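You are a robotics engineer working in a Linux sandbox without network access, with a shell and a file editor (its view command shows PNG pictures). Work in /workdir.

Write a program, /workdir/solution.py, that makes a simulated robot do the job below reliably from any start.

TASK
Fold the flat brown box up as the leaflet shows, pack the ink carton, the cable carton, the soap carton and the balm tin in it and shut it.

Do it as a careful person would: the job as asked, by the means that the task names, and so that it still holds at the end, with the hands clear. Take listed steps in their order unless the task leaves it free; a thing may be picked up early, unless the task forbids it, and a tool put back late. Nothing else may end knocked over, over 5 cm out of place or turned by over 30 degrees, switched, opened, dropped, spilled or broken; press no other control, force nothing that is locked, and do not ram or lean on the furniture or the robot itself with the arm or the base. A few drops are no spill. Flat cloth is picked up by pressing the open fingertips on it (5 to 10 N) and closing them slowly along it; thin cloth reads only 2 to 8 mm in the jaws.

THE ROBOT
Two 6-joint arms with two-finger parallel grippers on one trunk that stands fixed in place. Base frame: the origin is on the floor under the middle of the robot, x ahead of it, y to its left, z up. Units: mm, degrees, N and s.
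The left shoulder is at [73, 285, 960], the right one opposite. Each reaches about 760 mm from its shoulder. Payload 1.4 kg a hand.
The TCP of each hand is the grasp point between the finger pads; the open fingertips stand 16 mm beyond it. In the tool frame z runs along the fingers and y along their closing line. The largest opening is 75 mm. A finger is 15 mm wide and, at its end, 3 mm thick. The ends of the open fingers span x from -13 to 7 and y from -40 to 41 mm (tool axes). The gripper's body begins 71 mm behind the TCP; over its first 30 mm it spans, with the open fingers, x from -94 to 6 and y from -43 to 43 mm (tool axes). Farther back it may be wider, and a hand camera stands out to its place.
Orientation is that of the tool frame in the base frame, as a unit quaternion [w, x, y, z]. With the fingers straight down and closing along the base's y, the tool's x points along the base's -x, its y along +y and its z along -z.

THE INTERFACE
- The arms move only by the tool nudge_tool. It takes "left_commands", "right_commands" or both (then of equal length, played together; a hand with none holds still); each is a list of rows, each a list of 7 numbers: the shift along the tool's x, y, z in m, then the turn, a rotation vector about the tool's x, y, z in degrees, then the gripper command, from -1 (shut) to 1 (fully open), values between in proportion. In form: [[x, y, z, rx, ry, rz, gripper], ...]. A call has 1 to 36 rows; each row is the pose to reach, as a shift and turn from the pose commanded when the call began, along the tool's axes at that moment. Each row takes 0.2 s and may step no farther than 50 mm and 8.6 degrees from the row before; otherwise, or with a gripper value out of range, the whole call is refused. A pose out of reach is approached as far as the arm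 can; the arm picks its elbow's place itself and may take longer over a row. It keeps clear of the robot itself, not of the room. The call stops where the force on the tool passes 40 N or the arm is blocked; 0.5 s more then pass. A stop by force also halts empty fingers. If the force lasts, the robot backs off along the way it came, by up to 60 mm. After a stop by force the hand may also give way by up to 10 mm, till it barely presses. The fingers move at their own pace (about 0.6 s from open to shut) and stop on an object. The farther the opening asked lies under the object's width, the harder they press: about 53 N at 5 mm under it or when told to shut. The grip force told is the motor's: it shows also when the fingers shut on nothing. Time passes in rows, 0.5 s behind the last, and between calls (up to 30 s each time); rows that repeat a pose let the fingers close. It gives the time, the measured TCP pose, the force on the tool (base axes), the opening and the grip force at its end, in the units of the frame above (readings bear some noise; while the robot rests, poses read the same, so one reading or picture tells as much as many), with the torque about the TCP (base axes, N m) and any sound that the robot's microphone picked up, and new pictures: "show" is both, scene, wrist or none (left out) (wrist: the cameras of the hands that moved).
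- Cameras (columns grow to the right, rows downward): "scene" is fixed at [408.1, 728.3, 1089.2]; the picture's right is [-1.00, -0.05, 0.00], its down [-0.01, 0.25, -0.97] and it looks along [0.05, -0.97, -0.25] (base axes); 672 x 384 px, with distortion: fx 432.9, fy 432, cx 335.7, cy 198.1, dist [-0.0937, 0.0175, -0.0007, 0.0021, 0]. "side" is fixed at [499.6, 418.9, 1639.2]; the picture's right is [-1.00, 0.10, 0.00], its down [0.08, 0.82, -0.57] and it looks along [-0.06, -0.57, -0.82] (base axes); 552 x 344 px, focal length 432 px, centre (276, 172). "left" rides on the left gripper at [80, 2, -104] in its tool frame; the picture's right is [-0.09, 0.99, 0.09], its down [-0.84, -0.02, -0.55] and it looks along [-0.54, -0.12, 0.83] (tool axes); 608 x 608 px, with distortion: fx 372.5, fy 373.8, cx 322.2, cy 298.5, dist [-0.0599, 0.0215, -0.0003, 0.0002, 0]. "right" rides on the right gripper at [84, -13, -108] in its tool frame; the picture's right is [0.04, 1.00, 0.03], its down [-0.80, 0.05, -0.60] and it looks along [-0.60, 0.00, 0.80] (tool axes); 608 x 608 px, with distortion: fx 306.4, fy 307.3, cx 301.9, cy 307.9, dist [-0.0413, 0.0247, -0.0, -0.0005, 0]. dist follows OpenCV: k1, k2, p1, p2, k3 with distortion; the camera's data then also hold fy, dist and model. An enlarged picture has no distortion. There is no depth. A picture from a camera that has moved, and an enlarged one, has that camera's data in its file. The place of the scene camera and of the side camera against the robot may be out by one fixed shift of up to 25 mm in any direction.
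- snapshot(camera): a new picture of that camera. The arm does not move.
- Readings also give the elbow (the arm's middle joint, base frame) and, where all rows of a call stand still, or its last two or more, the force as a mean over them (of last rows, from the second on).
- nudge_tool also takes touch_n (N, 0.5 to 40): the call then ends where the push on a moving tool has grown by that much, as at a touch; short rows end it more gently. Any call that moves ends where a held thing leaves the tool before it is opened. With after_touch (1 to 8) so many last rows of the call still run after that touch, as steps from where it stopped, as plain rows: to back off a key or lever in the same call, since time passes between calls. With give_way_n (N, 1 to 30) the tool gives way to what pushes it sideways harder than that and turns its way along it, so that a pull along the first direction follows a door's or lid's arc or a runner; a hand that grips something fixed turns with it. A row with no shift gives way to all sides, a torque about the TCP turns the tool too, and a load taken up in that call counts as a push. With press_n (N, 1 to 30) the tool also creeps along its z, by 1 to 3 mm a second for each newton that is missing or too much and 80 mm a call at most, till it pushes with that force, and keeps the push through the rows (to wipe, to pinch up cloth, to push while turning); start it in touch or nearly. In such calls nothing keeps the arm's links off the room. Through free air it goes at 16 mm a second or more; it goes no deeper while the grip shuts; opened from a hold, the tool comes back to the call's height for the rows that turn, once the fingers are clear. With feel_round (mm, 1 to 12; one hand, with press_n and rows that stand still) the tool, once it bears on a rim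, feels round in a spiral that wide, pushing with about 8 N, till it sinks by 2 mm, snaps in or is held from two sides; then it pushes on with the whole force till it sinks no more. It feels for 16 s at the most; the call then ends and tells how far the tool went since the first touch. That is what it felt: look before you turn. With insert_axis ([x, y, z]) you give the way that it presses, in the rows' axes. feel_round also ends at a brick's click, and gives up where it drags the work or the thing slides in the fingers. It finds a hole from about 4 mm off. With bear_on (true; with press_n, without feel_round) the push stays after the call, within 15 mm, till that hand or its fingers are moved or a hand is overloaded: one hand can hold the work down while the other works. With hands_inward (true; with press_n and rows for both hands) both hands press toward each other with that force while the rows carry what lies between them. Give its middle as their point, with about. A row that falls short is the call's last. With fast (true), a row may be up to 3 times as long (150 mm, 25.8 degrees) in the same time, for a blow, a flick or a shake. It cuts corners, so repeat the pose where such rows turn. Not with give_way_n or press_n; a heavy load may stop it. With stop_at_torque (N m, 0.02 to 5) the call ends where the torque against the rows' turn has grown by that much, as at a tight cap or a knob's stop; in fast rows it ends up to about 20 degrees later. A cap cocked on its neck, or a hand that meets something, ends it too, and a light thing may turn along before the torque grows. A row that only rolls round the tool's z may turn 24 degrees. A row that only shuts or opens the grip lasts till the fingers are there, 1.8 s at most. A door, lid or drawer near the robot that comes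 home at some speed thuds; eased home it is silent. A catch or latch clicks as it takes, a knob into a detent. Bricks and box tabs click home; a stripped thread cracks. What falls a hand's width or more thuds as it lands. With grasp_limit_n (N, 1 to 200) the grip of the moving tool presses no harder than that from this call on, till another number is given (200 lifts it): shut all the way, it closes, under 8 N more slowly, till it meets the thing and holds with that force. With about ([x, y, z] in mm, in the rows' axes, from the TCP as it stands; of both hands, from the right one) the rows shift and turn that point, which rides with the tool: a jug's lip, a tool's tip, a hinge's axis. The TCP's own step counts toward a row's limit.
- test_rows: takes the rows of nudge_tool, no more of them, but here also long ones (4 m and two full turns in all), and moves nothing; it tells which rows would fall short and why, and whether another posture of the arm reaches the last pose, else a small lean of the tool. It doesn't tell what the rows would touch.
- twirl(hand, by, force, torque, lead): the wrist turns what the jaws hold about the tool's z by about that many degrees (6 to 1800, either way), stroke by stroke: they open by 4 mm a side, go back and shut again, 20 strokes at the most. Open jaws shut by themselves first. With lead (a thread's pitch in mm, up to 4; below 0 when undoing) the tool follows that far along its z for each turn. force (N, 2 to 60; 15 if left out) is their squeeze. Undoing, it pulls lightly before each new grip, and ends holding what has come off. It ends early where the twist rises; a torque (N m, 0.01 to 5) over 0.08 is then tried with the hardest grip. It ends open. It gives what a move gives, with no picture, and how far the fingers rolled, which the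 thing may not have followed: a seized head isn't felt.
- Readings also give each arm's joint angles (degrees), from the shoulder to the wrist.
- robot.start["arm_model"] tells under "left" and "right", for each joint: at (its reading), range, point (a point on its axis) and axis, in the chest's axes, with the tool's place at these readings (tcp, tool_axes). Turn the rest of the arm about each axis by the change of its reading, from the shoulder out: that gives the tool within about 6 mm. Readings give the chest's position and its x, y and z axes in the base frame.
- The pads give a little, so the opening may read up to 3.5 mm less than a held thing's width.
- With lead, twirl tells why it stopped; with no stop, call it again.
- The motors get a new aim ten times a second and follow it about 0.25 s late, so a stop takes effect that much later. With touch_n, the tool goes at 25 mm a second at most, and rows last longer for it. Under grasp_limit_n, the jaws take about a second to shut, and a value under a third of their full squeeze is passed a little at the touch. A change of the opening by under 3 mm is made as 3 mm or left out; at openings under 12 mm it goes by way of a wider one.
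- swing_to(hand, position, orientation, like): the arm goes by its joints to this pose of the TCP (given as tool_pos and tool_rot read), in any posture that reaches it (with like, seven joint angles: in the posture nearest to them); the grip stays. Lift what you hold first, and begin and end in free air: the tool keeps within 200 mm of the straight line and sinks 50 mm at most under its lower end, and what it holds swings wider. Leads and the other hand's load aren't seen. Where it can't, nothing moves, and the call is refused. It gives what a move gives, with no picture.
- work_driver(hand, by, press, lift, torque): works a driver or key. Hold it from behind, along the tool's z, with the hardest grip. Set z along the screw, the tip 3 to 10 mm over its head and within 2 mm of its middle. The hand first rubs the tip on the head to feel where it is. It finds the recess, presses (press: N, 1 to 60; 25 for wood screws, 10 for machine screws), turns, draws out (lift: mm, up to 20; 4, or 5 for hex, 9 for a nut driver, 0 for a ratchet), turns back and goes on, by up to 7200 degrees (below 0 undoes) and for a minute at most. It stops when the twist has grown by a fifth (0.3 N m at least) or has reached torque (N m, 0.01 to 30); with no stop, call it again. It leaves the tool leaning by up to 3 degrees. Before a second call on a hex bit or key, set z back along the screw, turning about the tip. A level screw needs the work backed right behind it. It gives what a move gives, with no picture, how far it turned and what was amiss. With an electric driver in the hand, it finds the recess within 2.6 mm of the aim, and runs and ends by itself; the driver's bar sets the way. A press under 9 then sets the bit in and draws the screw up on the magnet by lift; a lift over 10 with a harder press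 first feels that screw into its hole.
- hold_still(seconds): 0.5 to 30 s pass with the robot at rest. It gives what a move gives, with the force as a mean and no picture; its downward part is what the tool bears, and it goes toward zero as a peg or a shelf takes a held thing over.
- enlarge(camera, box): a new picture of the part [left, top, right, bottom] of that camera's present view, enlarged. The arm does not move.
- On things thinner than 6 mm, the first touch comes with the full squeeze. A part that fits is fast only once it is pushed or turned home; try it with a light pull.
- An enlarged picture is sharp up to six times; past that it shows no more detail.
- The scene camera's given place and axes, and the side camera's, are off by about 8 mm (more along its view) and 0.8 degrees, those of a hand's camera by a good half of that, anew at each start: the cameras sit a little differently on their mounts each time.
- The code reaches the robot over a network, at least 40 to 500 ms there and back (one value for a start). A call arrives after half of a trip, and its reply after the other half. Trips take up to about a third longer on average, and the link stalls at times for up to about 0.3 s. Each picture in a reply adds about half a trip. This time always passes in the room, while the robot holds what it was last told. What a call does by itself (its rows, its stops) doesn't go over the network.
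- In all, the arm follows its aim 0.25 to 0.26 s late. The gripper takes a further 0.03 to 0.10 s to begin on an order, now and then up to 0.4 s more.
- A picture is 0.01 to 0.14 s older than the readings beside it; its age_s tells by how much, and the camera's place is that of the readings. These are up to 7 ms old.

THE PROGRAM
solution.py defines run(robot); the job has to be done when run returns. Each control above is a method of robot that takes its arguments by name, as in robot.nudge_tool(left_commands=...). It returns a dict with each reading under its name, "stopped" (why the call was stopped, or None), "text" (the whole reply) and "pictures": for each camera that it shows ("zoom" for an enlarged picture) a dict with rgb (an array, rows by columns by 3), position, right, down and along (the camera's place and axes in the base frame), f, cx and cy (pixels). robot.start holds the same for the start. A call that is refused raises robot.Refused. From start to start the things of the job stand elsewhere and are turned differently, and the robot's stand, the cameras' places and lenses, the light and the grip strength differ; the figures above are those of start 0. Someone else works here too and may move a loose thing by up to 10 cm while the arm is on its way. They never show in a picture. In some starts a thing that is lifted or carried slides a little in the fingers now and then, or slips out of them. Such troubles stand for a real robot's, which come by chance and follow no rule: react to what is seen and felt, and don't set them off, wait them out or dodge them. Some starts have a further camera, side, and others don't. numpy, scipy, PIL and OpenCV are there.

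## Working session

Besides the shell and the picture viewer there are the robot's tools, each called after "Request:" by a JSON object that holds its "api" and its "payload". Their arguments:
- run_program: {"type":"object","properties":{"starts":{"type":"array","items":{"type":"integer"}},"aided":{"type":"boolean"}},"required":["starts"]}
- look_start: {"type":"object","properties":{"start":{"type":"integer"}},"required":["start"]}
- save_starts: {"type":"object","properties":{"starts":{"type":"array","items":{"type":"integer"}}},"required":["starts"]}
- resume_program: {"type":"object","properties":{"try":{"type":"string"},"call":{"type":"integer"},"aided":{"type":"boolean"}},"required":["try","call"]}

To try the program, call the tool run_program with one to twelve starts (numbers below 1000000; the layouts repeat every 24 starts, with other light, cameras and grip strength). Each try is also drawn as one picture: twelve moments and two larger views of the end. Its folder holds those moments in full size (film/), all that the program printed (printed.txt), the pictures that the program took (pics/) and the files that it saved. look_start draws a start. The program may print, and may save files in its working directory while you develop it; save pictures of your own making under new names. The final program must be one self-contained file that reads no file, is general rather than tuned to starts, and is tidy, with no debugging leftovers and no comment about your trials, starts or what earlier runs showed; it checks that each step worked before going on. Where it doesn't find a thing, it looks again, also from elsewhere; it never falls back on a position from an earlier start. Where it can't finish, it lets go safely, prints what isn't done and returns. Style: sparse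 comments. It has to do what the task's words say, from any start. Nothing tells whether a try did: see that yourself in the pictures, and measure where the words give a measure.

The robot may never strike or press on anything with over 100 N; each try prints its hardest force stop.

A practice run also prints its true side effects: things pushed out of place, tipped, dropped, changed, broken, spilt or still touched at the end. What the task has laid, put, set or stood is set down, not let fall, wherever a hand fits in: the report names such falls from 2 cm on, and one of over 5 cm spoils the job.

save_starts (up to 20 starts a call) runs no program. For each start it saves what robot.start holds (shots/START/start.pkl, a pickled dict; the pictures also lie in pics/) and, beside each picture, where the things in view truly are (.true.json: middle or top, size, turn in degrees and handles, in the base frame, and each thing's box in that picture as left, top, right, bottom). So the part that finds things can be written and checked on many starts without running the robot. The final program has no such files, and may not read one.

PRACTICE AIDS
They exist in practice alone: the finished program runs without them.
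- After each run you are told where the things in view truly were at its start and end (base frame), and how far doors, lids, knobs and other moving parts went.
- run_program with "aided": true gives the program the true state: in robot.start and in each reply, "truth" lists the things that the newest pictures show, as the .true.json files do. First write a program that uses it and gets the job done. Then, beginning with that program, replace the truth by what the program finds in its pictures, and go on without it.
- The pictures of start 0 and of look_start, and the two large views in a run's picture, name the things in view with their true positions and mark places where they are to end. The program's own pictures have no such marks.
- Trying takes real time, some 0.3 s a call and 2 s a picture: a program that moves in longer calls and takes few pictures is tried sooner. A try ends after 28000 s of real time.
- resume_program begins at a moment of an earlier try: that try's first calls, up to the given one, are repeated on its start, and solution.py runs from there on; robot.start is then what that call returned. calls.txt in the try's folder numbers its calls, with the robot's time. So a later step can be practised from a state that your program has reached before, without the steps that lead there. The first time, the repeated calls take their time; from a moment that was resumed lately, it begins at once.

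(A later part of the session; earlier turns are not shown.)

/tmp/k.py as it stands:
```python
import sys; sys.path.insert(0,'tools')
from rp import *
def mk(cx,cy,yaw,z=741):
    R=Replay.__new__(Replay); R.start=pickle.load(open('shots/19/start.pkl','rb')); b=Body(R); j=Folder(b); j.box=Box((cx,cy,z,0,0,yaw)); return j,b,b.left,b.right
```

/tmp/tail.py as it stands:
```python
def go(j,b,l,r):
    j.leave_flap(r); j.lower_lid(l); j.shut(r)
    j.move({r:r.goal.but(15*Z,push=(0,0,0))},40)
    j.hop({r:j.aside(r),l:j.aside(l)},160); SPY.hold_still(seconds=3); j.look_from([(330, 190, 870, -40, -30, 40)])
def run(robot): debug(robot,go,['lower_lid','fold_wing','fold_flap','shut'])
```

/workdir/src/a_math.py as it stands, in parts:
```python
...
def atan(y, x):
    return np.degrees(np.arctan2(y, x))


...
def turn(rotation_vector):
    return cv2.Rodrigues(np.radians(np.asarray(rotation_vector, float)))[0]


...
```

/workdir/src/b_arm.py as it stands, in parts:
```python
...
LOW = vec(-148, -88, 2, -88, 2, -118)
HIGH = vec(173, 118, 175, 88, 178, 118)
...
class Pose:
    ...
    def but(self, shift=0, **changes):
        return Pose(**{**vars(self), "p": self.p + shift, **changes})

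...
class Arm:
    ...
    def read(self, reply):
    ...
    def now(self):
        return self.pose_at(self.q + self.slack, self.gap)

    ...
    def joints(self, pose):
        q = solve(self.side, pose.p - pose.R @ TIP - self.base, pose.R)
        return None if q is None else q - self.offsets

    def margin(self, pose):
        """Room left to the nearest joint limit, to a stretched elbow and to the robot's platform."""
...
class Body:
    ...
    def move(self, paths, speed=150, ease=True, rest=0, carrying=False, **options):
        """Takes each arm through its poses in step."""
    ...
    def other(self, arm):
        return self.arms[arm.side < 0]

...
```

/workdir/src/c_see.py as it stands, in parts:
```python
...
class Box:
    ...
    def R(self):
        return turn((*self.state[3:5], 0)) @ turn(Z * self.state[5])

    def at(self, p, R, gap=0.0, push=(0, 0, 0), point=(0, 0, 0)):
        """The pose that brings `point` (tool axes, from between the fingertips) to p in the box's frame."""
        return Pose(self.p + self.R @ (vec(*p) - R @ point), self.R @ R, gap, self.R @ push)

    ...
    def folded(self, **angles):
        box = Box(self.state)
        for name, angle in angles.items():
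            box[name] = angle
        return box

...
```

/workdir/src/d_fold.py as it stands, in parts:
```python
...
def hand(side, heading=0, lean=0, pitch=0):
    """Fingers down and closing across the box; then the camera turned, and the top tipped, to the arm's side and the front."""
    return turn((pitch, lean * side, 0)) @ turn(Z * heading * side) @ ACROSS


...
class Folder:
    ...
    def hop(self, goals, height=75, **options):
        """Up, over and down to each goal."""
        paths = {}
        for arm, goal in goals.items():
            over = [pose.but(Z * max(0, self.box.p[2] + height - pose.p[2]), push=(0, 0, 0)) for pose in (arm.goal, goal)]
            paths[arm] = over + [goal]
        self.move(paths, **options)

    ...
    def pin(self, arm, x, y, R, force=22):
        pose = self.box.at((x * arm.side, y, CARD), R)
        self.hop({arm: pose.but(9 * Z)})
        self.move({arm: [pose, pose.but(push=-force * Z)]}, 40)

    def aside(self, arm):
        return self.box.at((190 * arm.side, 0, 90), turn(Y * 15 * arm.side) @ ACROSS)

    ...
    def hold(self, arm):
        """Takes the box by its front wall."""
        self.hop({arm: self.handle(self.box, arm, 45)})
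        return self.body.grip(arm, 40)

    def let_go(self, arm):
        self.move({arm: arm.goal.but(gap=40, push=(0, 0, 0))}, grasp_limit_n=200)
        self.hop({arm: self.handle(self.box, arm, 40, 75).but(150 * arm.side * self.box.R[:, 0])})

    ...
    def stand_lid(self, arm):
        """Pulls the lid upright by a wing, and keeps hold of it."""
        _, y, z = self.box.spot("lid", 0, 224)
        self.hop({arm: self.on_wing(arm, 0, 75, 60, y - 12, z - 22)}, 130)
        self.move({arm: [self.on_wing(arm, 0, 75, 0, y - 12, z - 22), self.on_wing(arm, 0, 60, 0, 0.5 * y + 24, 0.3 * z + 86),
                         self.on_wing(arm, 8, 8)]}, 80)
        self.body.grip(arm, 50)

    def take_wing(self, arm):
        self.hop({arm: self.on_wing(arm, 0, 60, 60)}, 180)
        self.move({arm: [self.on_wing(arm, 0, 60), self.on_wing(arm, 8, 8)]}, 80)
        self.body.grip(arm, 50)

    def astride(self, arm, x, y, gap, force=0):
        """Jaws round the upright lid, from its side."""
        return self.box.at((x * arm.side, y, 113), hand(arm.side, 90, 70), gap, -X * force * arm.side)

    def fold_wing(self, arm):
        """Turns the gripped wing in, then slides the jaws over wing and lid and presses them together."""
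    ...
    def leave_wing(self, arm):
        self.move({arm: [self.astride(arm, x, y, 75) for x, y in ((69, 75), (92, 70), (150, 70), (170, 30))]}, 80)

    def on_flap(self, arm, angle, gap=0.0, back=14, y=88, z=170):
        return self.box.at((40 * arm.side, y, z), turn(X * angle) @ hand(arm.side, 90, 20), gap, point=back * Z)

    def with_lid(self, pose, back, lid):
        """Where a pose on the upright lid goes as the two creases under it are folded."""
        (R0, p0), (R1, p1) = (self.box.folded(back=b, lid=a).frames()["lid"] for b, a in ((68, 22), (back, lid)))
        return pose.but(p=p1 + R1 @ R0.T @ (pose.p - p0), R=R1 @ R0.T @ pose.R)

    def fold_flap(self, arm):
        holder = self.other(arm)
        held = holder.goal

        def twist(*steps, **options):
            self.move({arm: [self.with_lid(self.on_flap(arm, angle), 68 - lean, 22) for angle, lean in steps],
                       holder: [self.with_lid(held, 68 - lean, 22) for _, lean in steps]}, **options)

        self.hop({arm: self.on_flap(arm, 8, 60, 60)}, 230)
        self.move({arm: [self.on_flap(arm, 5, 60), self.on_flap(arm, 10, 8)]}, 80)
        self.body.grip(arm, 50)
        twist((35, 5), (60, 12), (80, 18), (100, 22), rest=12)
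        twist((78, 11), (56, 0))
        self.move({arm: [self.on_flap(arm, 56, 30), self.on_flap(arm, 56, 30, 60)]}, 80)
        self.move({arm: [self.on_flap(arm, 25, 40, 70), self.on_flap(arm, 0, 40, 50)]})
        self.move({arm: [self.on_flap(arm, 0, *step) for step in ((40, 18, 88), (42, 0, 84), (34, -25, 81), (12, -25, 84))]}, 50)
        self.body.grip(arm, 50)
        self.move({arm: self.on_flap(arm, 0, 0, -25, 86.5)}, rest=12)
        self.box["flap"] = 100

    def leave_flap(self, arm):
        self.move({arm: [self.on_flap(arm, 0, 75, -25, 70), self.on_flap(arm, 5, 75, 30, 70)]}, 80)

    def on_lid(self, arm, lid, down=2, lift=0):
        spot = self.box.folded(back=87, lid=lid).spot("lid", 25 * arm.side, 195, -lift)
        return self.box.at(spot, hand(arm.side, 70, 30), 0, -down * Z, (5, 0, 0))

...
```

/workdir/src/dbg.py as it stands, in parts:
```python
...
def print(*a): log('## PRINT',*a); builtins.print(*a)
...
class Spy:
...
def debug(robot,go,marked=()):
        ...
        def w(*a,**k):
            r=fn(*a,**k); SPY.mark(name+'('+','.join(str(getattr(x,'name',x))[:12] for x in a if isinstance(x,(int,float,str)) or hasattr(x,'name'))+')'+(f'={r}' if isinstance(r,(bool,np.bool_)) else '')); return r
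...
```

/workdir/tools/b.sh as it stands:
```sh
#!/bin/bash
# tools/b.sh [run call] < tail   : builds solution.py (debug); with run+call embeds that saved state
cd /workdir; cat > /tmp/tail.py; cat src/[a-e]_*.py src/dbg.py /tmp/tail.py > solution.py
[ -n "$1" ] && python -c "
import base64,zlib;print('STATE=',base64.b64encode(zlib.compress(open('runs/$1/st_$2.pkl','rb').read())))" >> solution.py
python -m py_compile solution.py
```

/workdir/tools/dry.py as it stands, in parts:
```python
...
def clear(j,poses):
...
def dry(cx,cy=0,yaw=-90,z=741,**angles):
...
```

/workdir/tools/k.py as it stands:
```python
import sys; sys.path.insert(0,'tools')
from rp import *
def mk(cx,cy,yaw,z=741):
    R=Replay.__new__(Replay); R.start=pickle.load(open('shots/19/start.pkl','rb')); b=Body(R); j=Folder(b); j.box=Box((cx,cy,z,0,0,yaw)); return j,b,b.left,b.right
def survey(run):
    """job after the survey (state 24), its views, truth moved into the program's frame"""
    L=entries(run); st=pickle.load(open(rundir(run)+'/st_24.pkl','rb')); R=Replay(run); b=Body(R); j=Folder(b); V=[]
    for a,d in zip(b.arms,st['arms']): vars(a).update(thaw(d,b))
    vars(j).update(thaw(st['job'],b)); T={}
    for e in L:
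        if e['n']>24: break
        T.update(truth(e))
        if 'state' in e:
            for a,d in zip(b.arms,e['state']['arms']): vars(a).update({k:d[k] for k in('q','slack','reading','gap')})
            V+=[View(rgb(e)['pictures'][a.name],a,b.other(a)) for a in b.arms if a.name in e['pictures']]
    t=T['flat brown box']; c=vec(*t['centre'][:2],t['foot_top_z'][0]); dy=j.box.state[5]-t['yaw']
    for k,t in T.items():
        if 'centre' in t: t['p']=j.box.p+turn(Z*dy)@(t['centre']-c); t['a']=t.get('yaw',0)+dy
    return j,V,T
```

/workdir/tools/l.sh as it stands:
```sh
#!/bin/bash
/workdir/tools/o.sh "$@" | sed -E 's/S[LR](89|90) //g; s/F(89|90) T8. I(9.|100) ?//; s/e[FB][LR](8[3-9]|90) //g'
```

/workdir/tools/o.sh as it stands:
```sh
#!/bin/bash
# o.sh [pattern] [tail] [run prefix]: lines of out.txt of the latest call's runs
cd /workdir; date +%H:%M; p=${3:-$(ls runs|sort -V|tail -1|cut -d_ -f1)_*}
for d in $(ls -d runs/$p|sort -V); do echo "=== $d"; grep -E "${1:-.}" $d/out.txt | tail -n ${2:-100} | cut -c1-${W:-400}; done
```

View /workdir/runs/044_start19/film.png

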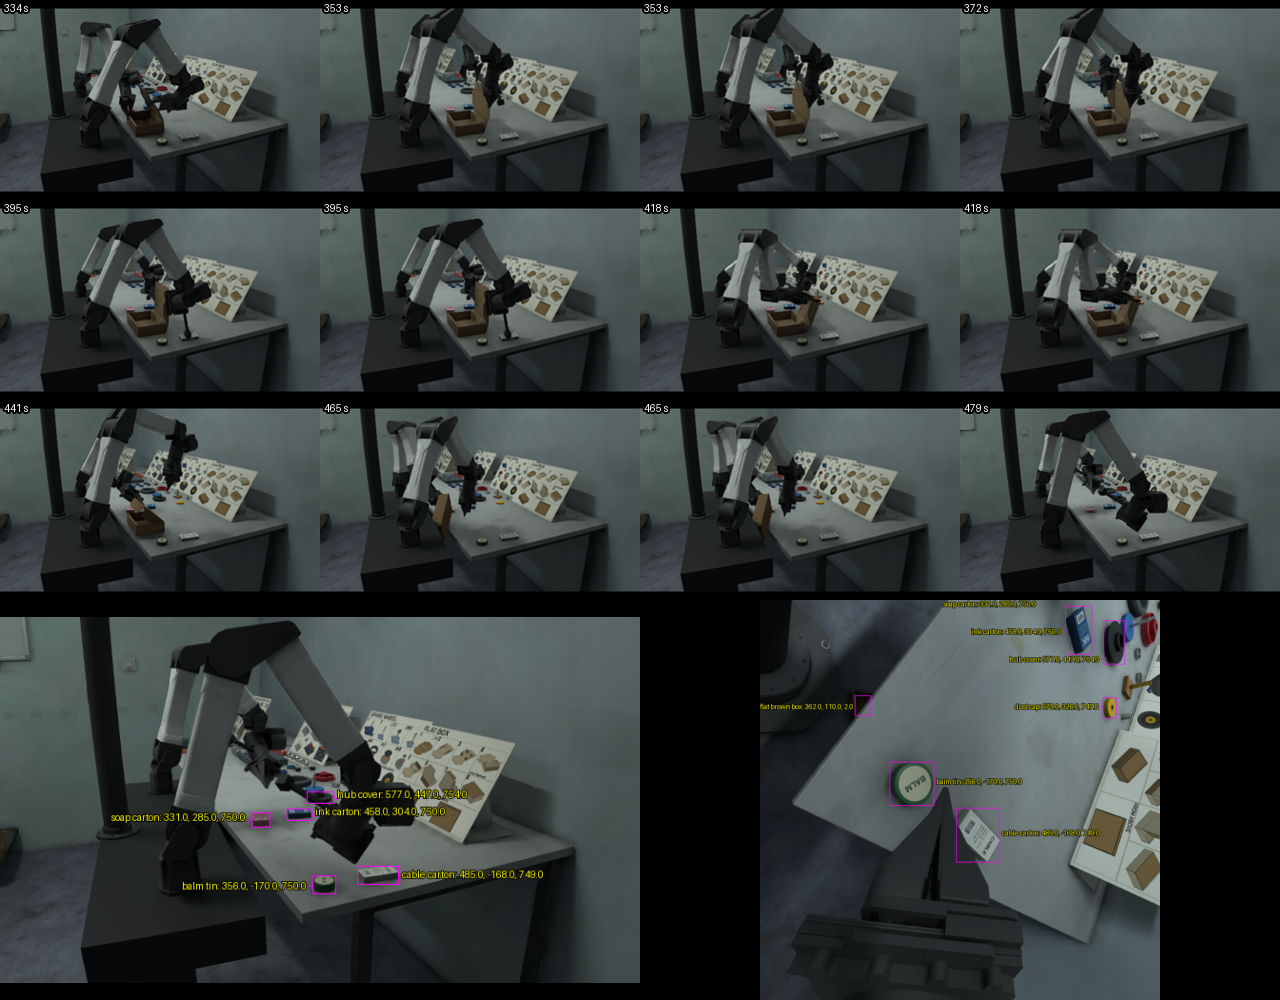

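```bash
cd /workdir; cat tools/dry.py; cat /tmp/t.py; sed -n 1,125p src/c_see.py
```

```text
"""offline dry run: j,b,l,r=dry(cx,cy); call steps; prints per call min joint margin, arm-arm clearance, near panels"""
import sys; sys.path.insert(0,'/workdir/tools')
from k import *
from scipy.optimize import nnls
PN=['fA','fB','body','motor','cam','upper','fore','wrist','j5']
def dist(A,B):
    c=A.mean(0); d=norm(c-B.mean(0))-norm(A-c,axis=1).max()-norm(B-B.mean(0),axis=1).max()
    if d>60: return d
    M=np.vstack([np.c_[(A-c).T,-(B-c).T],np.r_[np.ones(len(A)),np.zeros(len(B))]*1e4,np.r_[np.zeros(len(A)),np.ones(len(B))]*1e4])
    try: return nnls(M,vec(0,0,0,1e4,1e4),maxiter=500)[1]
    except Exception: return 0
def parts(arm,pose):
    q,g,sl=arm.q,arm.gap,arm.slack; arm.q,arm.gap,arm.slack=arm.joints(pose),pose.gap,0*sl; P=arm_parts(arm); arm.q,arm.gap,arm.slack=q,g,sl; return P
def clear(j,poses):
    P=[parts(a,p) for a,p in zip(j.body.arms,poses)]
    d=min((dist(A,B),PN[i]+'-'+PN[k]) for i,A in enumerate(P[0]) for k,B in enumerate(P[1])); near={}
    for a,Q in zip('LR',P):
        for n,O in zip(NAMES,j.box.outlines()):
            if n=='base': continue
            for i in (0,1,2,3,4,7,8):
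                e=dist(Q[i],O)
                if e<8: near[a+PN[i][0]+':'+MINE[n]]=min(e,near.get(a+PN[i][0]+':'+MINE[n],99))
        h=min(q[:,2].min() for q in Q[2:])-j.box.p[2]
        if h<28: near[a+':table']=h
    return d,near
class Fake:
    Refused=Exception
    def __init__(s,j): s.j=j; s.seen={}; s.n=0; s.t=0; s.quiet=False; s.worst=[99,999]
    def nudge_tool(s,**k):
        b=s.j.body; n=len(next(iter(s.seen.values()))); s.n+=1; s.t+=n*.2+.8; D=(999,''); N={}; M={}
        for i in range(n):
            ps=[s.seen[a][i] if a in s.seen else a.goal for a in b.arms]
            if i%2==0 or i==n-1:
                d,near=clear(s.j,ps); D=min(D,d)
                for key,v in near.items(): N[key]=min(v,N.get(key,99))
            for a in s.seen:
                m=a.margin(s.seen[a][i]); q=a.joints(s.seen[a][i]); w=np.minimum(q-LOW,HIGH-q); w[2]=(q[2]-22)/2
                M[a.name[0]]=min(M.get(a.name[0],(999,)),(round(m),'J%d'%(w.argmin()+1) if w.min()<m+.01 else 'plat'))
        tag='/'.join([f.name for f in traceback.extract_stack() if f.name not in('<module>','move','play','nudge_tool')][-2:])
        s.worst=[min(s.worst[0],*[m[0] for m in M.values()]),min(s.worst[1],round(D[0]))]
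        if not s.quiet: print(s.n,tag,*[f'{a}:{m[0]}{m[1]}' for a,m in M.items()],f'gap {D[0]:.0f} {D[1]}'*(D[0]<45).__index__() if 0 else (f'gap {D[0]:.0f} {D[1]}' if D[0]<45 else ''),' '.join(f'{a}={v:.0f}' for a,v in N.items()))
        s.seen={}; out=dict(stopped=None,text='click',t=s.t)
        for a in b.arms:
            q=a.joints(a.goal); p,R=links(a.side,q)[5]; x,y,z,w=Rotation.from_matrix(R).as_quat()
            out.update({a.name+'_tool_pos':p,a.name+'_tool_rot':[w,x,y,z],a.name+'_joint angles':np.insert(q,2,0),a.name+'_finger_gap':max(a.goal.gap,2.5),a.name+'_wrist_force':[0,0,0]})
        return out
_rows=Arm.rows
def dry(cx,cy=0,yaw=-90,z=741,**angles):
    j,b,l,r=mk(cx,cy,yaw,z); F=b.robot=Fake(j)
    def rows(a,poses): F.seen[a]=poses; return _rows(a,poses)
    Arm.rows=rows
    for n,v in MINE.items():
        for k,x in angles.items():
            if v==k or (k in('S','e','w') and v[0]==k): j.box[n]=x
    j.touch=lambda arm,pose:(b.move({arm:pose},30),0)[1]
    for a in b.arms: a.goal=j.aside(a); a.q=a.joints(a.goal); a.commanded=links(a.side,a.q)[5]
    return j,b,l,r
def record(j,arm,fn):
    """poses of arm during fn"""
    F=j.body.robot; out=[]; nt=F.nudge_tool; q=F.quiet; F.quiet=True
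    def f(**k): out.extend(F.seen.get(arm,[])); return nt(**k)
    F.nudge_tool=f; fn(); del F.nudge_tool; F.quiet=q
    keep=[out[0]]
    for p in out:
        if norm(p.p-keep[-1].p)>15 or norm(turn_vector(p.R.T@keep[-1].R))>12: keep.append(p)
    return keep
import sys; sys.path.insert(0,'/workdir/tools')
from dry import *
j,b,l,r=dry(338,24,S=89,e=87,F=90,T=82,I=98,B=42,L=9)
j.hold(l); j.stand_lid(r); j.box=j.box.folded(back=65,lid=25); j.let_go(l); j.take_wing(l); j.fold_wing(l); j.fold_wing(r); j.leave_wing(r); j.fold_flap(r); j.leave_flap(r); j.lower_lid(l); j.box=j.box.folded(back=87,lid=53); j.shut(r); print(b.robot.t)
# ---------------------------------------------------------------- the box
# Its frame: origin under the middle of the base, x along the front wall to the right, y towards the lid.

def mirrored(*half):
    return [*half, *[(-x, y) for x, y in half[::-1]]]


def make_panels():
    """Name: parent, a point on the crease, the way in which the panel leaves it, outline."""
    panels = {
        "base": (None, (0, 0), Y, mirrored((96.5, -66.5), (96.5, 66.7))),
        "front": ("base", (0, -66.5), -Y, mirrored((97.3, -116.5), (97.3, -72), (96, -66.5))),
        "top": ("front", (0, -116.5), -Y, mirrored((93.2, -123.3), (93.5, -116.5))),
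        "inner": ("top", (0, -123.3), -Y, mirrored((36.5, -170.9), (39, -174), (68.5, -174), (71, -170.9),
                                                   (90.7, -170.9), (93.2, -123.3))),
        "back": ("base", (0, 66.7), Y, mirrored((96.4, 66.7), (96.4, 116.8))),
        "lid": ("back", (0, 116.8), Y, mirrored((93, 116.8), (93, 240))),
        "flap": ("lid", (0, 240), Y, mirrored((88, 240), (76.2, 281.5))),
    }
    for s in (-1, 1):
        def outline(points, end=1):
            return [(s * x, end * y) for x, y in points][::s * end]

        panels["side", s] = ("base", (96.5 * s, 0), s * X,
                             outline([(96.5, -63.3), (146.5, -63.3), (146.5, 63.3), (96.5, 63.3)]))
        panels["wing", s] = ("lid", (92 * s, 0), s * X, outline(
            [(92, 123.3), (104, 128), (117, 140), (128, 157), (134.5, 170), (134.5, 218), (92, 234.6)]))
        for end in (-1, 1):
            panels["ear", s, end] = (("side", s), (0, 63.3 * end), end * Y, outline(
                [(99.6, 63.3), (144.5, 63.3), (144.5, 102.4), (134.5, 122.4), (99.6, 122.4)], end))
    return panels


def dotted(outline, step=3):
    """Points along an outline, and the outward direction at each."""
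    points, outward = [], []
    for p, q in zip(outline, outline[1:] + outline[:1]):
        p, q = vec(*p, 0), vec(*q, 0)
        count = int(norm(q - p) / step) + 1
        points += [p + (q - p) * (k + 0.5) / count for k in range(count)]
        outward += [np.cross(unit(q - p), Z)] * count
    return np.array(points), np.array(outward)


CARD = 3.0
CENTRE = vec(0, 45, 0)
PANELS = make_panels()
NAMES = list(PANELS)
SLOTS = [[(x, -57), (x + 36.5, -57), (x + 36.5, -61.7), (x, -61.7)] for x in (35, -71.5)]
LOOPS = [dotted(outline) for outline in [PANELS["base"][3], *SLOTS, *[PANELS[name][3] for name in NAMES[1:]]]]
EDGE, OUTWARD = (np.vstack(part) for part in zip(*LOOPS))
LOOP = np.repeat(range(len(LOOPS)), [len(points) for points, _ in LOOPS])
OWNER = np.maximum(LOOP - len(SLOTS), 0)


class Box:
    """State: x, y, z, two tilts, yaw, and the angle of each crease."""

    def __init__(self, state):
        self.state = np.r_[state, np.zeros(5 + len(NAMES) - len(state))]

    def __getitem__(self, name):
        return self.state[5 + NAMES.index(name)]

    def __setitem__(self, name, angle):
        self.state[5 + NAMES.index(name)] = angle

    @property
    def p(self):
        return self.state[:3]

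    @property
    def R(self):
        return turn((*self.state[3:5], 0)) @ turn(Z * self.state[5])

    def at(self, p, R, gap=0.0, push=(0, 0, 0), point=(0, 0, 0)):
        """The pose that brings `point` (tool axes, from between the fingertips) to p in the box's frame."""
        return Pose(self.p + self.R @ (vec(*p) - R @ point), self.R @ R, gap, self.R @ push)

    def towards(self, other, t):
        """Part of the way to another place, turning about the blank's centre of weight."""
        box = Box(self.state)
        box.state[5] += t * wrap(other.state[5] - self.state[5])
        box.state[:3] = (1 - t) * (self.p + self.R @ CENTRE) + t * (other.p + other.R @ CENTRE) - box.R @ CENTRE
        return box

    def folded(self, **angles):
        box = Box(self.state)
        for name, angle in angles.items():
            box[name] = angle
        return box

    def tipped(self, angle):
        """Tipped forward over the foot of the front wall."""
        box = Box(self.state)
        box.state[3:5] = angle * self.R[:2, 0]
        box.state[:3] += (self.R - box.R) @ (0, -68, 0)
        return box

    def frames(self):
        frames = {"base": (self.R, self.p)}
        for name, angle in zip(NAMES[1:], self.state[6:]):
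            parent, crease, way, _ = PANELS[name]
            (R, p), crease = frames[parent], vec(*crease, CARD / 2)
            folded = R @ turn((way[1] * angle, -way[0] * angle, 0))
            frames[name] = folded, p + (R - folded) @ crease
        return frames

    def spot(self, name, x, y, z=CARD / 2):
        """Where a point of the flat blank has got to, in the box's frame."""
        R, p = self.frames()[name]
        return self.R.T @ (p + R @ (x, y, z) - self.p)

    def outlines(self):
        return [np.pad(PANELS[name][3], ((0, 0), (0, 1))) @ R.T + p for name, (R, p) in self.frames().items()]

    def place(self, points, owners):
        R, p = map(np.array, zip(*self.frames().values()))
        return np.einsum("nij,nj->ni", R[owners], points) + p[owners]


# ---------------------------------------------------------------- cameras

def arm_parts(arm):
    frames = links(arm.side, arm.q + arm.offsets)
```

```bash
cd /workdir && cat > /tmp/s.py <<'E'
import sys; sys.path.insert(0,'/workdir/tools')
from dry import *
for cx in (340,365,390):
  j,b,l,r=dry(cx,20,S=89,e=87,F=90,T=82,I=98,B=68,L=22)
  for arm in (l,r):
   for head in (90,-90):
    for lean in (40,50,60,70):
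        o=[]
        for B,L in ((68,22),(75,35),(80,50),(84,66),(85,75),(86,80)):
            p=j.with_lid(j.box.at((69*arm.side,86.5,125),hand(arm.side,head,lean)),B,L); q=arm.joints(p)
            if q is None: o.append('far'); continue
            m=arm.margin(p); w=np.minimum(q-LOW,HIGH-q); w[2]=(q[2]-22)/2
            o.append(f"{m:.0f}"+('J%d'%(w.argmin()+1) if w.min()<m+.01 else 'p'))
        if head==90 or cx==365: print(cx,arm.name,head,lean,*o)
E
python /tmp/s.py
```

```text
340 left 90 40 39J3 45p 20p 3J4 -32J4 -47J4
340 left 90 50 40J5 41p 17p -8J4 -40J4 -53J4
340 left 90 60 30J5 35J5 17p -13J4 -41J4 -53J4
340 left 90 70 20J5 23J5 18p -15J4 -37J4 -48J4
340 right 90 40 37J3 48p 25p 10J4 -19J4 -34J4
340 right 90 50 41J3 43p 21p -2J4 -29J4 -42J4
340 right 90 60 32J5 39p 19p -10J4 -34J4 -45J4
340 right 90 70 23J5 29J5 20p -16J4 -34J4 -43J4
365 left 90 40 35J3 50p 25p 8J4 -24J4 -40J4
365 left 90 50 38J3 47J5 22p -0J4 -30J4 -44J4
365 left 90 60 30J5 35J5 22p -5J4 -31J4 -43J4
365 left 90 70 19J5 23J5 24p -6J4 -28J4 -38J4
365 left -90 40 17J6 16J6 16J6 4J4 -22J4 -35J4
365 left -90 50 18J6 18J6 19J6 5J4 -17J4 -29J4
365 left -90 60 19J6 19J6 20J6 7J4 -12J4 -22J4
365 left -90 70 18J6 18J6 19J6 9J4 -7J4 -15J4
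365 right 90 40 34J3 50J3 29p 13J4 -14J4 -29J4
365 right 90 50 37J3 49p 26p 3J4 -22J4 -35J4
365 right 90 60 32J5 39J5 25p -3J4 -26J4 -37J4
365 right 90 70 22J5 28J5 26p -8J4 -26J4 -35J4
365 right -90 40 10J6 9J6 10J6 5J4 -19J4 -31J4
365 right -90 50 10J6 10J6 12J6 3J4 -17J4 -27J4
365 right -90 60 8J6 9J6 12J6 3J4 -13J4 -22J4
365 right -90 70 2J6 5J6 9J6 3J4 -10J4 -17J4
390 left 90 40 31J3 48J3 30p 12J4 -17J4 -32J4
390 left 90 50 33J3 46J5 28p 6J4 -21J4 -35J4
390 left 90 60 30J5 34J5 28p 2J4 -22J4 -34J4
390 left 90 70 19J5 22J5 26J5 1J4 -19J4 -29J4
390 right 90 40 29J3 47J3 34p 16J4 -10J4 -23J4
390 right 90 50 33J3 49J3 31p 8J4 -16J4 -28J4
390 right 90 60 31J5 38J5 31p 3J4 -19J4 -29J4
390 right 90 70 22J5 27J5 32p -1J4 -19J4 -28J4
```

```bash
cd /workdir && python - <<'E'
s=open('src/d_fold.py').read()
i=s.index('    def on_lid(')
s=s[:i]+'''    def on_ridge(self, arm, back, lid, push=(0, 0, 0), lift=0, pitch=None):
        """Open jaws astride the lid's front edge: one fingertip on the lid, the other on the flap."""
        pitch = back + lid - 143 if pitch is None else pitch
        spot = self.box.folded(back=back, lid=lid).spot("lid", 5 * arm.side, 205, 0) + lift * Z
        return self.box.at(spot, turn(X * pitch) @ hand(arm.side, 90, 15), 44, push, (5, -22 * arm.side, 0))

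    def lower_lid(self, arm):
        """Leads the lid down by its clinched wing, till the other hand can keep it there."""
        presser = self.other(arm)
        held = arm.goal
        self.move({presser: self.on_ridge(presser, 87, 43, lift=60)})
        self.move({arm: [self.with_lid(held, *step) for step in ((78, 28), (85, 35), (87, 44))]}, 60)
        self.move({presser: self.on_ridge(presser, 87, 43, -2 * Z)}, 60)
        self.move({arm: [self.with_lid(self.astride(arm, *step), 87, 44) for step in
                         ((69, 78, 26), (76, 72, 46), (92, 70, 58), (140, 70, 58))]}, 60, grasp_limit_n=200)

    def shut(self, arm):
        for back, lid in ((86, 55), (84, 68), (83, 76), (83, 79), (83, 82)):
            self.move({arm: self.on_ridge(arm, back, lid, (0, 1.5, -2.5))}, 60)
        self.move({arm: self.on_ridge(arm, 87, 81, (0, 0, -3), pitch=0)}, 60)
        self.move({arm: self.on_ridge(arm, 90, 86, (0, 0, -3), pitch=-8)}, 60)
        self.move({arm: self.on_ridge(arm, 90, 91, (0, -1, -6), pitch=-8)}, 60)
        self.move({arm: self.on_ridge(arm, 90, 91, (0, -2, -20), pitch=-8)}, 60, rest=15)
'''
open('src/d_fold.py','w').write(s)
E
cat > /tmp/t.py <<'E'
import sys; sys.path.insert(0,'/workdir/tools')
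from dry import *
j,b,l,r=dry(338,24,S=89,e=87,F=90,T=82,I=98,B=42,L=9)
b.robot.quiet=True
j.hold(l); j.stand_lid(r); j.box=j.box.folded(back=65,lid=25); j.let_go(l); j.take_wing(l); j.fold_wing(l); j.fold_wing(r); j.leave_wing(r); j.fold_flap(r); b.robot.quiet=False; j.leave_flap(r); j.box=j.box.folded(back=87,lid=43,flap=92); j.lower_lid(l)
p=r.goal
for sg in(-1,1): print(j.box.R.T@(p.p+p.R[:,1]*22*sg-j.box.p))
print(j.box.spot('lid',0,205,0),j.box.spot('flap',0,265,0))
j.shut(r); print(b.robot.t)
E
python /tmp/t.py
```

```text
36 leave_flap r:24J3  Lf:L=0 Lf:fl=0 Lf:wL=0 Rf:L=4 Rf:fl=0
37 lower_lid r:8J4  
38 lower_lid l:17plat gap 44 fA-fB Lf:L=0 Lf:fl=0 Lf:wL=0
39 lower_lid r:11J4 gap 34 fA-fA Lf:L=0 Lf:fl=0 Lf:wL=0 Rf:L=0 Rf:fl=0
40 lower_lid l:14plat gap 32 fA-fA Lf:L=1 Lf:fl=1 Lf:wL=0 Rf:L=0 Rf:fl=0
[  0.2  14.1 121.3]
[  0.2 -28.8 131.2]
[  0.   13.8 120.1] [  0.  -29.5 130.3]
41 shut r:27J3  Rf:L=0 Rf:fl=0
42 shut r:35J3  Rf:L=0 Rf:fl=0
43 shut r:42J3  Rf:L=0 Rf:fl=0
44 shut r:44J3  Rf:L=0 Rf:fl=0
45 shut r:46J3  Rf:L=3 Rf:fl=0 Rf:T=6 Rf:I=6
46 shut r:38J3  Rf:T=7 Rf:I=8 Rf:L=0 Rf:fl=0 Rb:fl=0 Rb:L=0
47 shut r:36J3  Rf:L=0 Rb:L=0 Rf:fl=0 Rb:fl=0 Rc:L=7
48 shut r:36J3  Rf:T=4 Rf:L=0 Rb:L=0 Rc:L=0 Rf:fl=3 Rb:fl=0 Rc:fl=1 Rc:wR=5 Rf:F=6 Rm:L=7 Rm:fl=7
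49 shut r:36J3  Rf:F=6 Rf:T=4 Rf:L=0 Rb:L=0 Rm:L=7 Rc:L=0 Rf:fl=3 Rb:fl=0 Rm:fl=7 Rc:fl=1 Rc:wR=5
132.4
```

```bash
cd /workdir && tools/b.sh 042_start19 160 <<'E'
def go(j,b,l,r):
    j.leave_flap(r); j.lower_lid(l); SPY.snapshot(camera='scene'); j.shut(r); SPY.snapshot(camera='scene')
    j.move({r:r.goal.but(push=(0,0,0))},40); j.move({r:r.goal.but(5*Z)},40); j.move({r:r.goal.but(10*Z)},40)
    j.hop({r:j.aside(r)},160); SPY.hold_still(seconds=3); SPY.snapshot(camera='scene')
def run(robot): debug(robot,go,['lower_lid','fold_wing','fold_flap','shut'])
E
```

```text
(no output)
```

Request:
{"api": "resume_program", "payload": {"try": "042_start19", "call": 160, "aided": true}}

```text
start 19: the program ran to its end; ended at 479 s after 22 calls; force stops 0; side effects: none; picture: runs/045_start19/film.png
truly, at the start (base frame, mm): flat brown box middle [431.0, 29.0, 742.0], turned -87.0 degrees; ink carton middle [458.0, 304.0, 750.0], turned -101.0 degrees; flat brown box inside top [433.0, 30.0, 744.0], turned -87.0 degrees; cable carton middle [485.0, -168.0, 749.0], turned -94.0 degrees; soap carton middle [331.0, 285.0, 750.0], turned -9.0 degrees; balm tin middle [356.0, -170.0, 750.0], turned -111.0 degrees; flat brown box right front ear middle [345.0, -96.0, 742.0], turned to -0.0 degrees (shut 90.0, open 0.0); flat brown box left front ear middle [333.0, 146.0, 742.0], turned to -0.0 degrees (shut 90.0, open 0.0); flat brown box inner wall middle [283.0, 22.0, 742.0], turned to -0.0 degrees (shut 90.0, open 0.0); flat brown box wall top middle [311.0, 24.0, 742.0], turned to -0.0 degrees (shut 90.0, open 0.0); flat brown box front wall middle [339.0, 25.0, 742.0], turned to -0.0 degrees (shut 90.0, open 0.0); flat brown box left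 side middle [425.0, 151.0, 742.0], turned to 0.0 degrees (shut 90.0, open 0.0); flat brown box right side middle [437.0, -92.0, 742.0], turned to 0.0 degrees (shut 90.0, open 0.0); flat brown box left back ear middle [516.0, 155.0, 742.0], turned to 0.0 degrees (shut 90.0, open 0.0); flat brown box right back ear middle [528.0, -87.0, 742.0], turned to 0.0 degrees (shut 90.0, open 0.0); flat brown box back wall middle [523.0, 34.0, 742.0], turned to -0.0 degrees (shut 90.0, open 0.0)
truly, at the end (base frame, mm): flat brown box middle [330.0, 22.0, 742.0], turned -92.0 degrees; ink carton middle [458.0, 304.0, 750.0], turned -101.0 degrees; flat brown box inside top [332.0, 22.0, 744.0], turned -92.0 degrees; cable carton middle [485.0, -168.0, 749.0], turned -94.0 degrees; soap carton middle [331.0, 285.0, 750.0], turned -9.0 degrees; balm tin middle [356.0, -170.0, 750.0], turned -111.0 degrees; flat brown box left lid wing middle [396.0, 107.0, 838.0], turned to 103.4 degrees (shut 90.0, open 0.0); flat brown box left side middle [333.0, 118.0, 768.0], turned to 89.6 degrees (shut 90.0, open 0.0); flat brown box right lid wing middle [390.0, -69.0, 838.0], turned to 99.4 degrees (shut 90.0, open 0.0); flat brown box left back ear middle [397.0, 88.0, 768.0], turned to 86.8 degrees (shut 90.0, open 0.0); flat brown box right side middle [327.0, -75.0, 768.0], turned to 89.6 degrees (shut 90.0, open 0.0); flat brown box right back ear middle [392.0, -49.0, 768.0], turned to 86.8 degrees (shut 90.0, open 0.0); flat brown box right front ear middle [264.0, -44.0, 768.0], turned to 89.6 degrees (shut 90.0, open 0.0); flat brown box lid flap middle [375.0, 20.0, 893.0], turned to 91.4 degrees (shut 90.0, open 0.0); flat brown box lid middle [411.0, 19.0, 841.0], turned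 to 55.0 degrees (shut 90.0, open 0.0); flat brown box wall top middle [266.0, 24.0, 793.0], turned to 81.4 degrees (shut 90.0, open 0.0)
truly, parts that move: flat brown box right front ear turns from 90 (shut) to 0 (open) degrees: -0 at the start, -0 to 89.6 on the way, 89.6 at the end; flat brown box left front ear turns from 90 (shut) to 0 (open) degrees: -0 at the start, -0 to -0 on the way, -0 at the end; flat brown box inner wall turns from 90 (shut) to 0 (open) degrees: -0 at the start, -0 to 97.7 on the way, 97.7 at the end; flat brown box wall top turns from 90 (shut) to 0 (open) degrees: -0 at the start, -0 to 81.4 on the way, 81.4 at the end; flat brown box front wall turns from 90 (shut) to 0 (open) degrees: -0 at the start, -0 to 89.5 on the way, 89.5 at the end; flat brown box left side turns from 90 (shut) to 0 (open) degrees: 0 at the start, 0 to 89.6 on the way, 89.6 at the end; flat brown box right side turns from 90 (shut) to 0 (open) degrees: 0 at the start, 0 to 89.6 on the way, 89.6 at the end; flat brown box left back ear turns from 90 (shut) to 0 (open) degrees: 0 at the start, 0 to 90 on the way, 86.8 at the end
```

```bash
cd /workdir && tools/l.sh
```

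```text
11:18
=== runs/045_start19
161 leave_flap R 54,66,197 d 3,-1,-1 f 0,0,1 g75 | 344,18,742,-88,0 T81 I98 B69 L21 fl92 wL172 wR100
162 lower_lid R 3,-7,186 d 3,1,0 f 0,0,2 g44 | 344,17,743,-88,0 T81 I98 B69 L21 fl92 wL172 wR100
163 lower_lid L -69,24,99 d 0,-4,-3 f 0,1,0 g5 | 338,16,747,-90,3 B90 L40 fl92 wL172 wR100
164 lower_lid R 2,-7,126 d 2,0,-1 f 0,0,1 g44 | 339,19,745,-91,1 B90 L40 fl94 wL172 wR100
165 lower_lid L -140,16,90 d 0,1,-1 f -2,-1,1 g58 | 338,20,742,-91,0 B90 L39 fl95 wL103 wR99
## 165 445s lower_lid(left) | 338,20,742,-91,0 SR90? eBR88? B90 L39 fl95 wL103 wR99
167 shut R 3,-15,110 d 3,4,-1 f 0,1,-2 g44 | 337,20,742,-91,0 L48 fl105 wL103 wR99
168 shut R 4,-24,92 d 4,3,0 f 0,1,-1 g44 | 338,20,742,-91,0 L59 fl105 wL103 wR99
169 shut R 3,-29,80 d 3,2,1 f 0,1,-2 g44 | 339,20,742,-92,0 L67 fl104 wL103 wR99
170 shut R 3,-30,74 d 3,2,0 f 0,1,-2 g44 | 339,20,742,-92,0 L71 fl104 wL103 wR99
171 shut R 3,-32,68 d 3,1,0 f 0,0,1 g44 | 339,20,742,-92,0 L75 fl103 wL103 wR99
172 shut R 2,-37,72 d 2,2,-1 f 0,-1,-1 g44 | 338,20,742,-92,0 L77 fl98 wL103 wR99
173 shut R 2,-40,62 d 2,3,-2 f 0,-1,3 g44 | 337,20,742,-92,0 L86 fl94 wL103 wR99
174 shut R 5,-44,53 d 5,-1,-3 f 1,-1,5 g44 | 333,17,742,-92,0 L92 fl91 wL103 wR99
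175 shut R 7,-45,50 d 7,-2,-6 f 1,-2,-9 g44 | 333,17,742,-92,0 L93 fl91 wL103 wR99
## 175 464s shut(right) | 333,17,742,-92,0 eBL90? eBR88? B90? L93 fl91 wL103 wR99
177  R 5,-43,52 d 4,0,-4 f 0,0,8 g44 | 333,18,742,-92,0 L93 fl91 wL103 wR99
178  R 1,-42,61 d 1,1,0 f 0,0,0 g44 | 333,20,742,-92,0 L89 fl91 wL103 wR99
179  R 1,-43,71 d 1,0,0 f 0,0,1 g44 | 333,20,743,-92,0 L85 fl92 wL103 wR99
180 hop R 191,-1,89 d 1,-1,-1 f 0,0,1 g0 | 330,22,742,-92,0 T81 L55 fl91 wL103 wR99
## 182 478s end | 330,22,742,-92,0 F90? T81 I98? B90? L55 fl91 wL103 wR99
```

```bash
cd /workdir; python - <<'E'
s=open('src/d_fold.py').read()
i=s.index("        self.move({arm: [self.on_flap(arm, 25, 40, 70)")
s=s[:i]+'''        self.box["flap"] = 58

    def on_ridge(self, arm, lid, flap, inward=0, down=2.5, back=88):
        """Open jaws astride the lid's front edge: one fingertip on the lid, the other on the flap."""
        box = self.box.folded(back=back, lid=lid, flap=flap)
        rear, front = box.spot("lid", 0, 205, 0), box.spot("flap", 0, 265, 0)
        _, y, z = rear - front
        return box.at((rear + front) / 2, turn(X * atan(z, y)) @ hand(arm.side, 90, 18), np.hypot(y, z), (0, inward, -down), 5 * X)

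    def on_lid(self, arm, lid, down):
        spot = self.box.folded(back=90, lid=lid).spot("lid", 0, 205, 0)
        return self.box.at(spot, turn(-X * 6) @ hand(arm.side, 90, 18), 50, -down * Z, (5, -25 * arm.side, 0))

    def lower_lid(self, arm):
        """Leads the lid down by its clinched wing, till the other hand can keep it there."""
        presser = self.other(arm)
        held = arm.goal
        ridge = self.on_ridge(presser, 50, 60)
        self.move({presser: ridge.but(60 * Z, push=(0, 0, 0))})
        self.move({arm: [self.with_lid(held, *step) for step in ((78, 28), (85, 38), (87, 51))]}, 60)
        self.move({presser: ridge}, 60)
        self.move({arm: [self.with_lid(self.astride(arm, *step), 87, 51) for step in
                         ((69, 78, 26), (76, 72, 46), (92, 70, 58), (140, 70, 58))]}, 60, grasp_limit_n=200)

    def shut(self, arm):
        stop = self.other(arm)
        self.move({arm: self.on_ridge(arm, 66, 66, 1)}, 60)
        self.pin(stop, 0, 89, hand(stop.side, 90, 24, -6))
        inward = 9
        self.move({arm: self.on_ridge(arm, 66, 102, inward, 4.5), stop: stop.goal.but(push=stop.goal.push - 5 * self.box.R[:, 1])}, 40)
        for _ in range(4):
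            short = (arm.goal.p - arm.now.p) @ self.box.R[:, 1]
            if short < 1.5:
                break
            inward += 0.3 + 0.4 * short
            self.move({arm: self.on_ridge(arm, 66, 102, inward, 4.5)}, 40)
        self.move({arm: self.on_ridge(arm, 73, 102, inward, 4)}, 40)
        self.move({arm: self.on_ridge(arm, 79, 102, inward, 3)}, 40)
        self.move({arm: [self.on_ridge(arm, 79, 102, 2, 3), self.on_lid(arm, 78, 3)], stop: stop.goal.but(push=-20 * Z)}, 40)
        self.move({arm: self.on_lid(arm, 85, 6)}, 40)
        self.move({arm: self.on_lid(arm, 91, 12)}, 40, rest=15)
'''
open('src/d_fold.py','w').write(s)
E
cat > /tmp/t.py <<'E'
import sys; sys.path.insert(0,'/workdir/tools')
from dry import *
j,b,l,r=dry(338,24,S=89,e=87,F=90,T=82,I=98,B=42,L=9)
b.robot.quiet=True
j.hold(l); j.stand_lid(r); j.box=j.box.folded(back=65,lid=25); j.let_go(l); j.take_wing(l); j.fold_wing(l); j.fold_wing(r); j.leave_wing(r); j.fold_flap(r); b.robot.quiet=False; j.box=j.box.folded(back=87,lid=51,flap=60); j.lower_lid(l)
j.box=j.box.folded(back=88,lid=70,flap=100)
j.shut(r); print(b.robot.t)
E
python /tmp/t.py; grep '^##' runs/042_start19/out.txt | cut -c1-60
```

```text
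32 lower_lid r:10J4 gap 41 fB-fB 
33 lower_lid l:13plat gap 38 fA-fB Lf:L=0 Lf:fl=0 Lf:wL=0
34 lower_lid r:12J4 gap 40 body-fA Lf:L=0 Lf:fl=0 Lf:wL=0 Rf:L=0 Rf:fl=0
35 lower_lid l:9J4 gap 41 fA-fA Lf:L=3 Lf:fl=4 Lf:wL=0 Rf:L=0 Rf:fl=0 Lf:SL=7
36 shut r:28J3  Rf:L=6
37 pin/hop l:16plat gap 0 body-body Rf:L=6 Lf:L=1 Lf:wL=6 Lf:B=7
38 shut/pin l:30J3 gap 0 fore-j5 Lf:B=5 Lf:L=5 Rf:L=6
39 shut r:39J3 l:30J3 gap 0 fore-j5 Lf:B=5 Lf:L=5 Rf:L=6 Rf:fl=0
40 shut r:45J3 gap 0 fore-j5 Lf:B=5 Lf:L=5 Rf:L=0 Rf:fl=0
41 shut r:48J3 gap 6 fore-j5 Lf:B=5 Lf:L=5 Rf:T=2 Rf:I=2 Rf:L=0 Rf:fl=0
42 shut r:37J3 l:30J3 gap 0 fore-j5 Lf:B=5 Lf:L=5 Rf:T=2 Rf:I=2 Rf:L=0 Rf:fl=0
43 shut r:37J3 gap 0 fore-j5 Lf:B=5 Lf:L=5 Rf:L=0
44 shut r:38J3 gap 0 fore-j5 Lf:B=5 Lf:L=5 Rf:L=0 Rf:F=6 Rf:T=6
127.59999999999998
## 142 380s fold_wing(left) | 343,20,743,-90,0 SL89 SR90 eBL
## 149 402s fold_wing(right) | 342,21,743,-90,0 SL89 SR90 eB
## 150 406s leave_wing(right) | 342,19,743,-89,0 SL89 SR90 e
## 160 433s fold_flap(right) | 344,19,743,-89,0 SL89 SR90 eB
## 161 436s leave_wing(left) | 344,20,742,-89,0 SL89 SR90 eB
## box 339,24,741,-91 err [-5.  3.  0. -2.] sup 0.00 SL90 SR
## 169 449s open | 340,19,742,-90,0 SL89 SR90 eBL86 eBR86 F9
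## > 177 shut stopped in row 5 (right hand): the force on th
## EXC <run_path>.Failed: stopped in row 5 (right hand): the
## 177 469s end | 328,8,742,-105,0 SL89? SR90 eBL86? eBR90 F
```

```bash
cd /workdir && cat > /tmp/s.py <<'E'
import sys; sys.path.insert(0,'/workdir/tools')
from dry import *
j,b,l,r=dry(340,15,S=89,e=87,F=90,T=82,I=98,B=88,L=66,fl=80,w=95)
def ridge(arm,lid,flap,lean):
    box=j.box.folded(back=88,lid=lid,flap=flap)
    rear,front=box.spot("lid",0,205,0),box.spot("flap",0,265,0); _,y,z=rear-front
    return box.at((rear+front)/2,turn(X*atan(z,y))@hand(arm.side,90,lean),np.hypot(y,z),point=5*X)
for lf in (18,30,42):
  for ls,h,p in ((24,90,-6),(35,90,-6),(45,90,-6),(55,90,-6),(45,90,-20),(55,90,-20)):
    st=j.box.at((0,89,3) if p>-10 else (0,72,38),hand(-1,h,ls,p)); o=[]
    for a in ((66,66),(66,102),(85,60)):
        f=ridge(r,*a,lf); d,n=clear(j,[st,f]); o.append(f'{d[0]:.0f} {d[1]} m{r.margin(f):.0f};')
    print(lf,ls,h,p,'m%.0f'%l.margin(st),*o)
E
python /tmp/s.py
```

```text
18 24 90 -6 m29 0 fore-j5 m40; 0 fore-j5 m45; 1 fore-j5 m48;
18 35 90 -6 m34 0 fore-j5 m40; 9 fore-j5 m45; 22 fore-j5 m48;
18 45 90 -6 m37 13 fore-j5 m40; 30 fore-j5 m45; 42 fore-j5 m48;
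18 55 90 -6 m36 35 fore-j5 m40; 48 fore-fB m45; 60 fore-j5 m48;
18 45 90 -20 m28 20 fore-j5 m40; 37 fore-j5 m45; 48 fore-j5 m48;
18 55 90 -20 m30 40 fore-j5 m40; 55 fore-j5 m45; 62 body-fA m48;
30 24 90 -6 m29 0 fore-j5 m46; 22 fore-j5 m51; 37 fore-j5 m44;
30 35 90 -6 m34 27 fore-body m46; 47 fore-body m51; 60 fore-j5 m44;
30 45 90 -6 m37 37 fore-fB m46; 53 fore-fB m51; 61 upper-fB m44;
30 55 90 -6 m36 55 fore-fB m46; 65 fA-body m51; 60 cam-fB m44;
30 45 90 -20 m28 55 body-fB m46; 67 motor-fA m51; 63 body-fA m44;
30 55 90 -20 m30 58 body-fB m46; 65 wrist-body m51; 64 body-fA m44;
42 24 90 -6 m29 28 fore-body m50; 49 fore-body m41; 60 motor-j5 m34;
42 35 90 -6 m34 39 fore-fB m50; 57 fore-fB m41; 60 upper-motor m34;
42 45 90 -6 m37 53 body-fB m50; 61 upper-fB m41; 60 upper-fA m34;
42 55 90 -6 m36 58 body-fB m50; 62 motor-fA m41; 61 fA-body m34;
42 45 90 -20 m28 57 body-fB m50; 60 upper-motor m41; 61 upper-fB m34;
42 55 90 -20 m30 60 wrist-body m50; 61 upper-wrist m41; 60 cam-fB m34;
```

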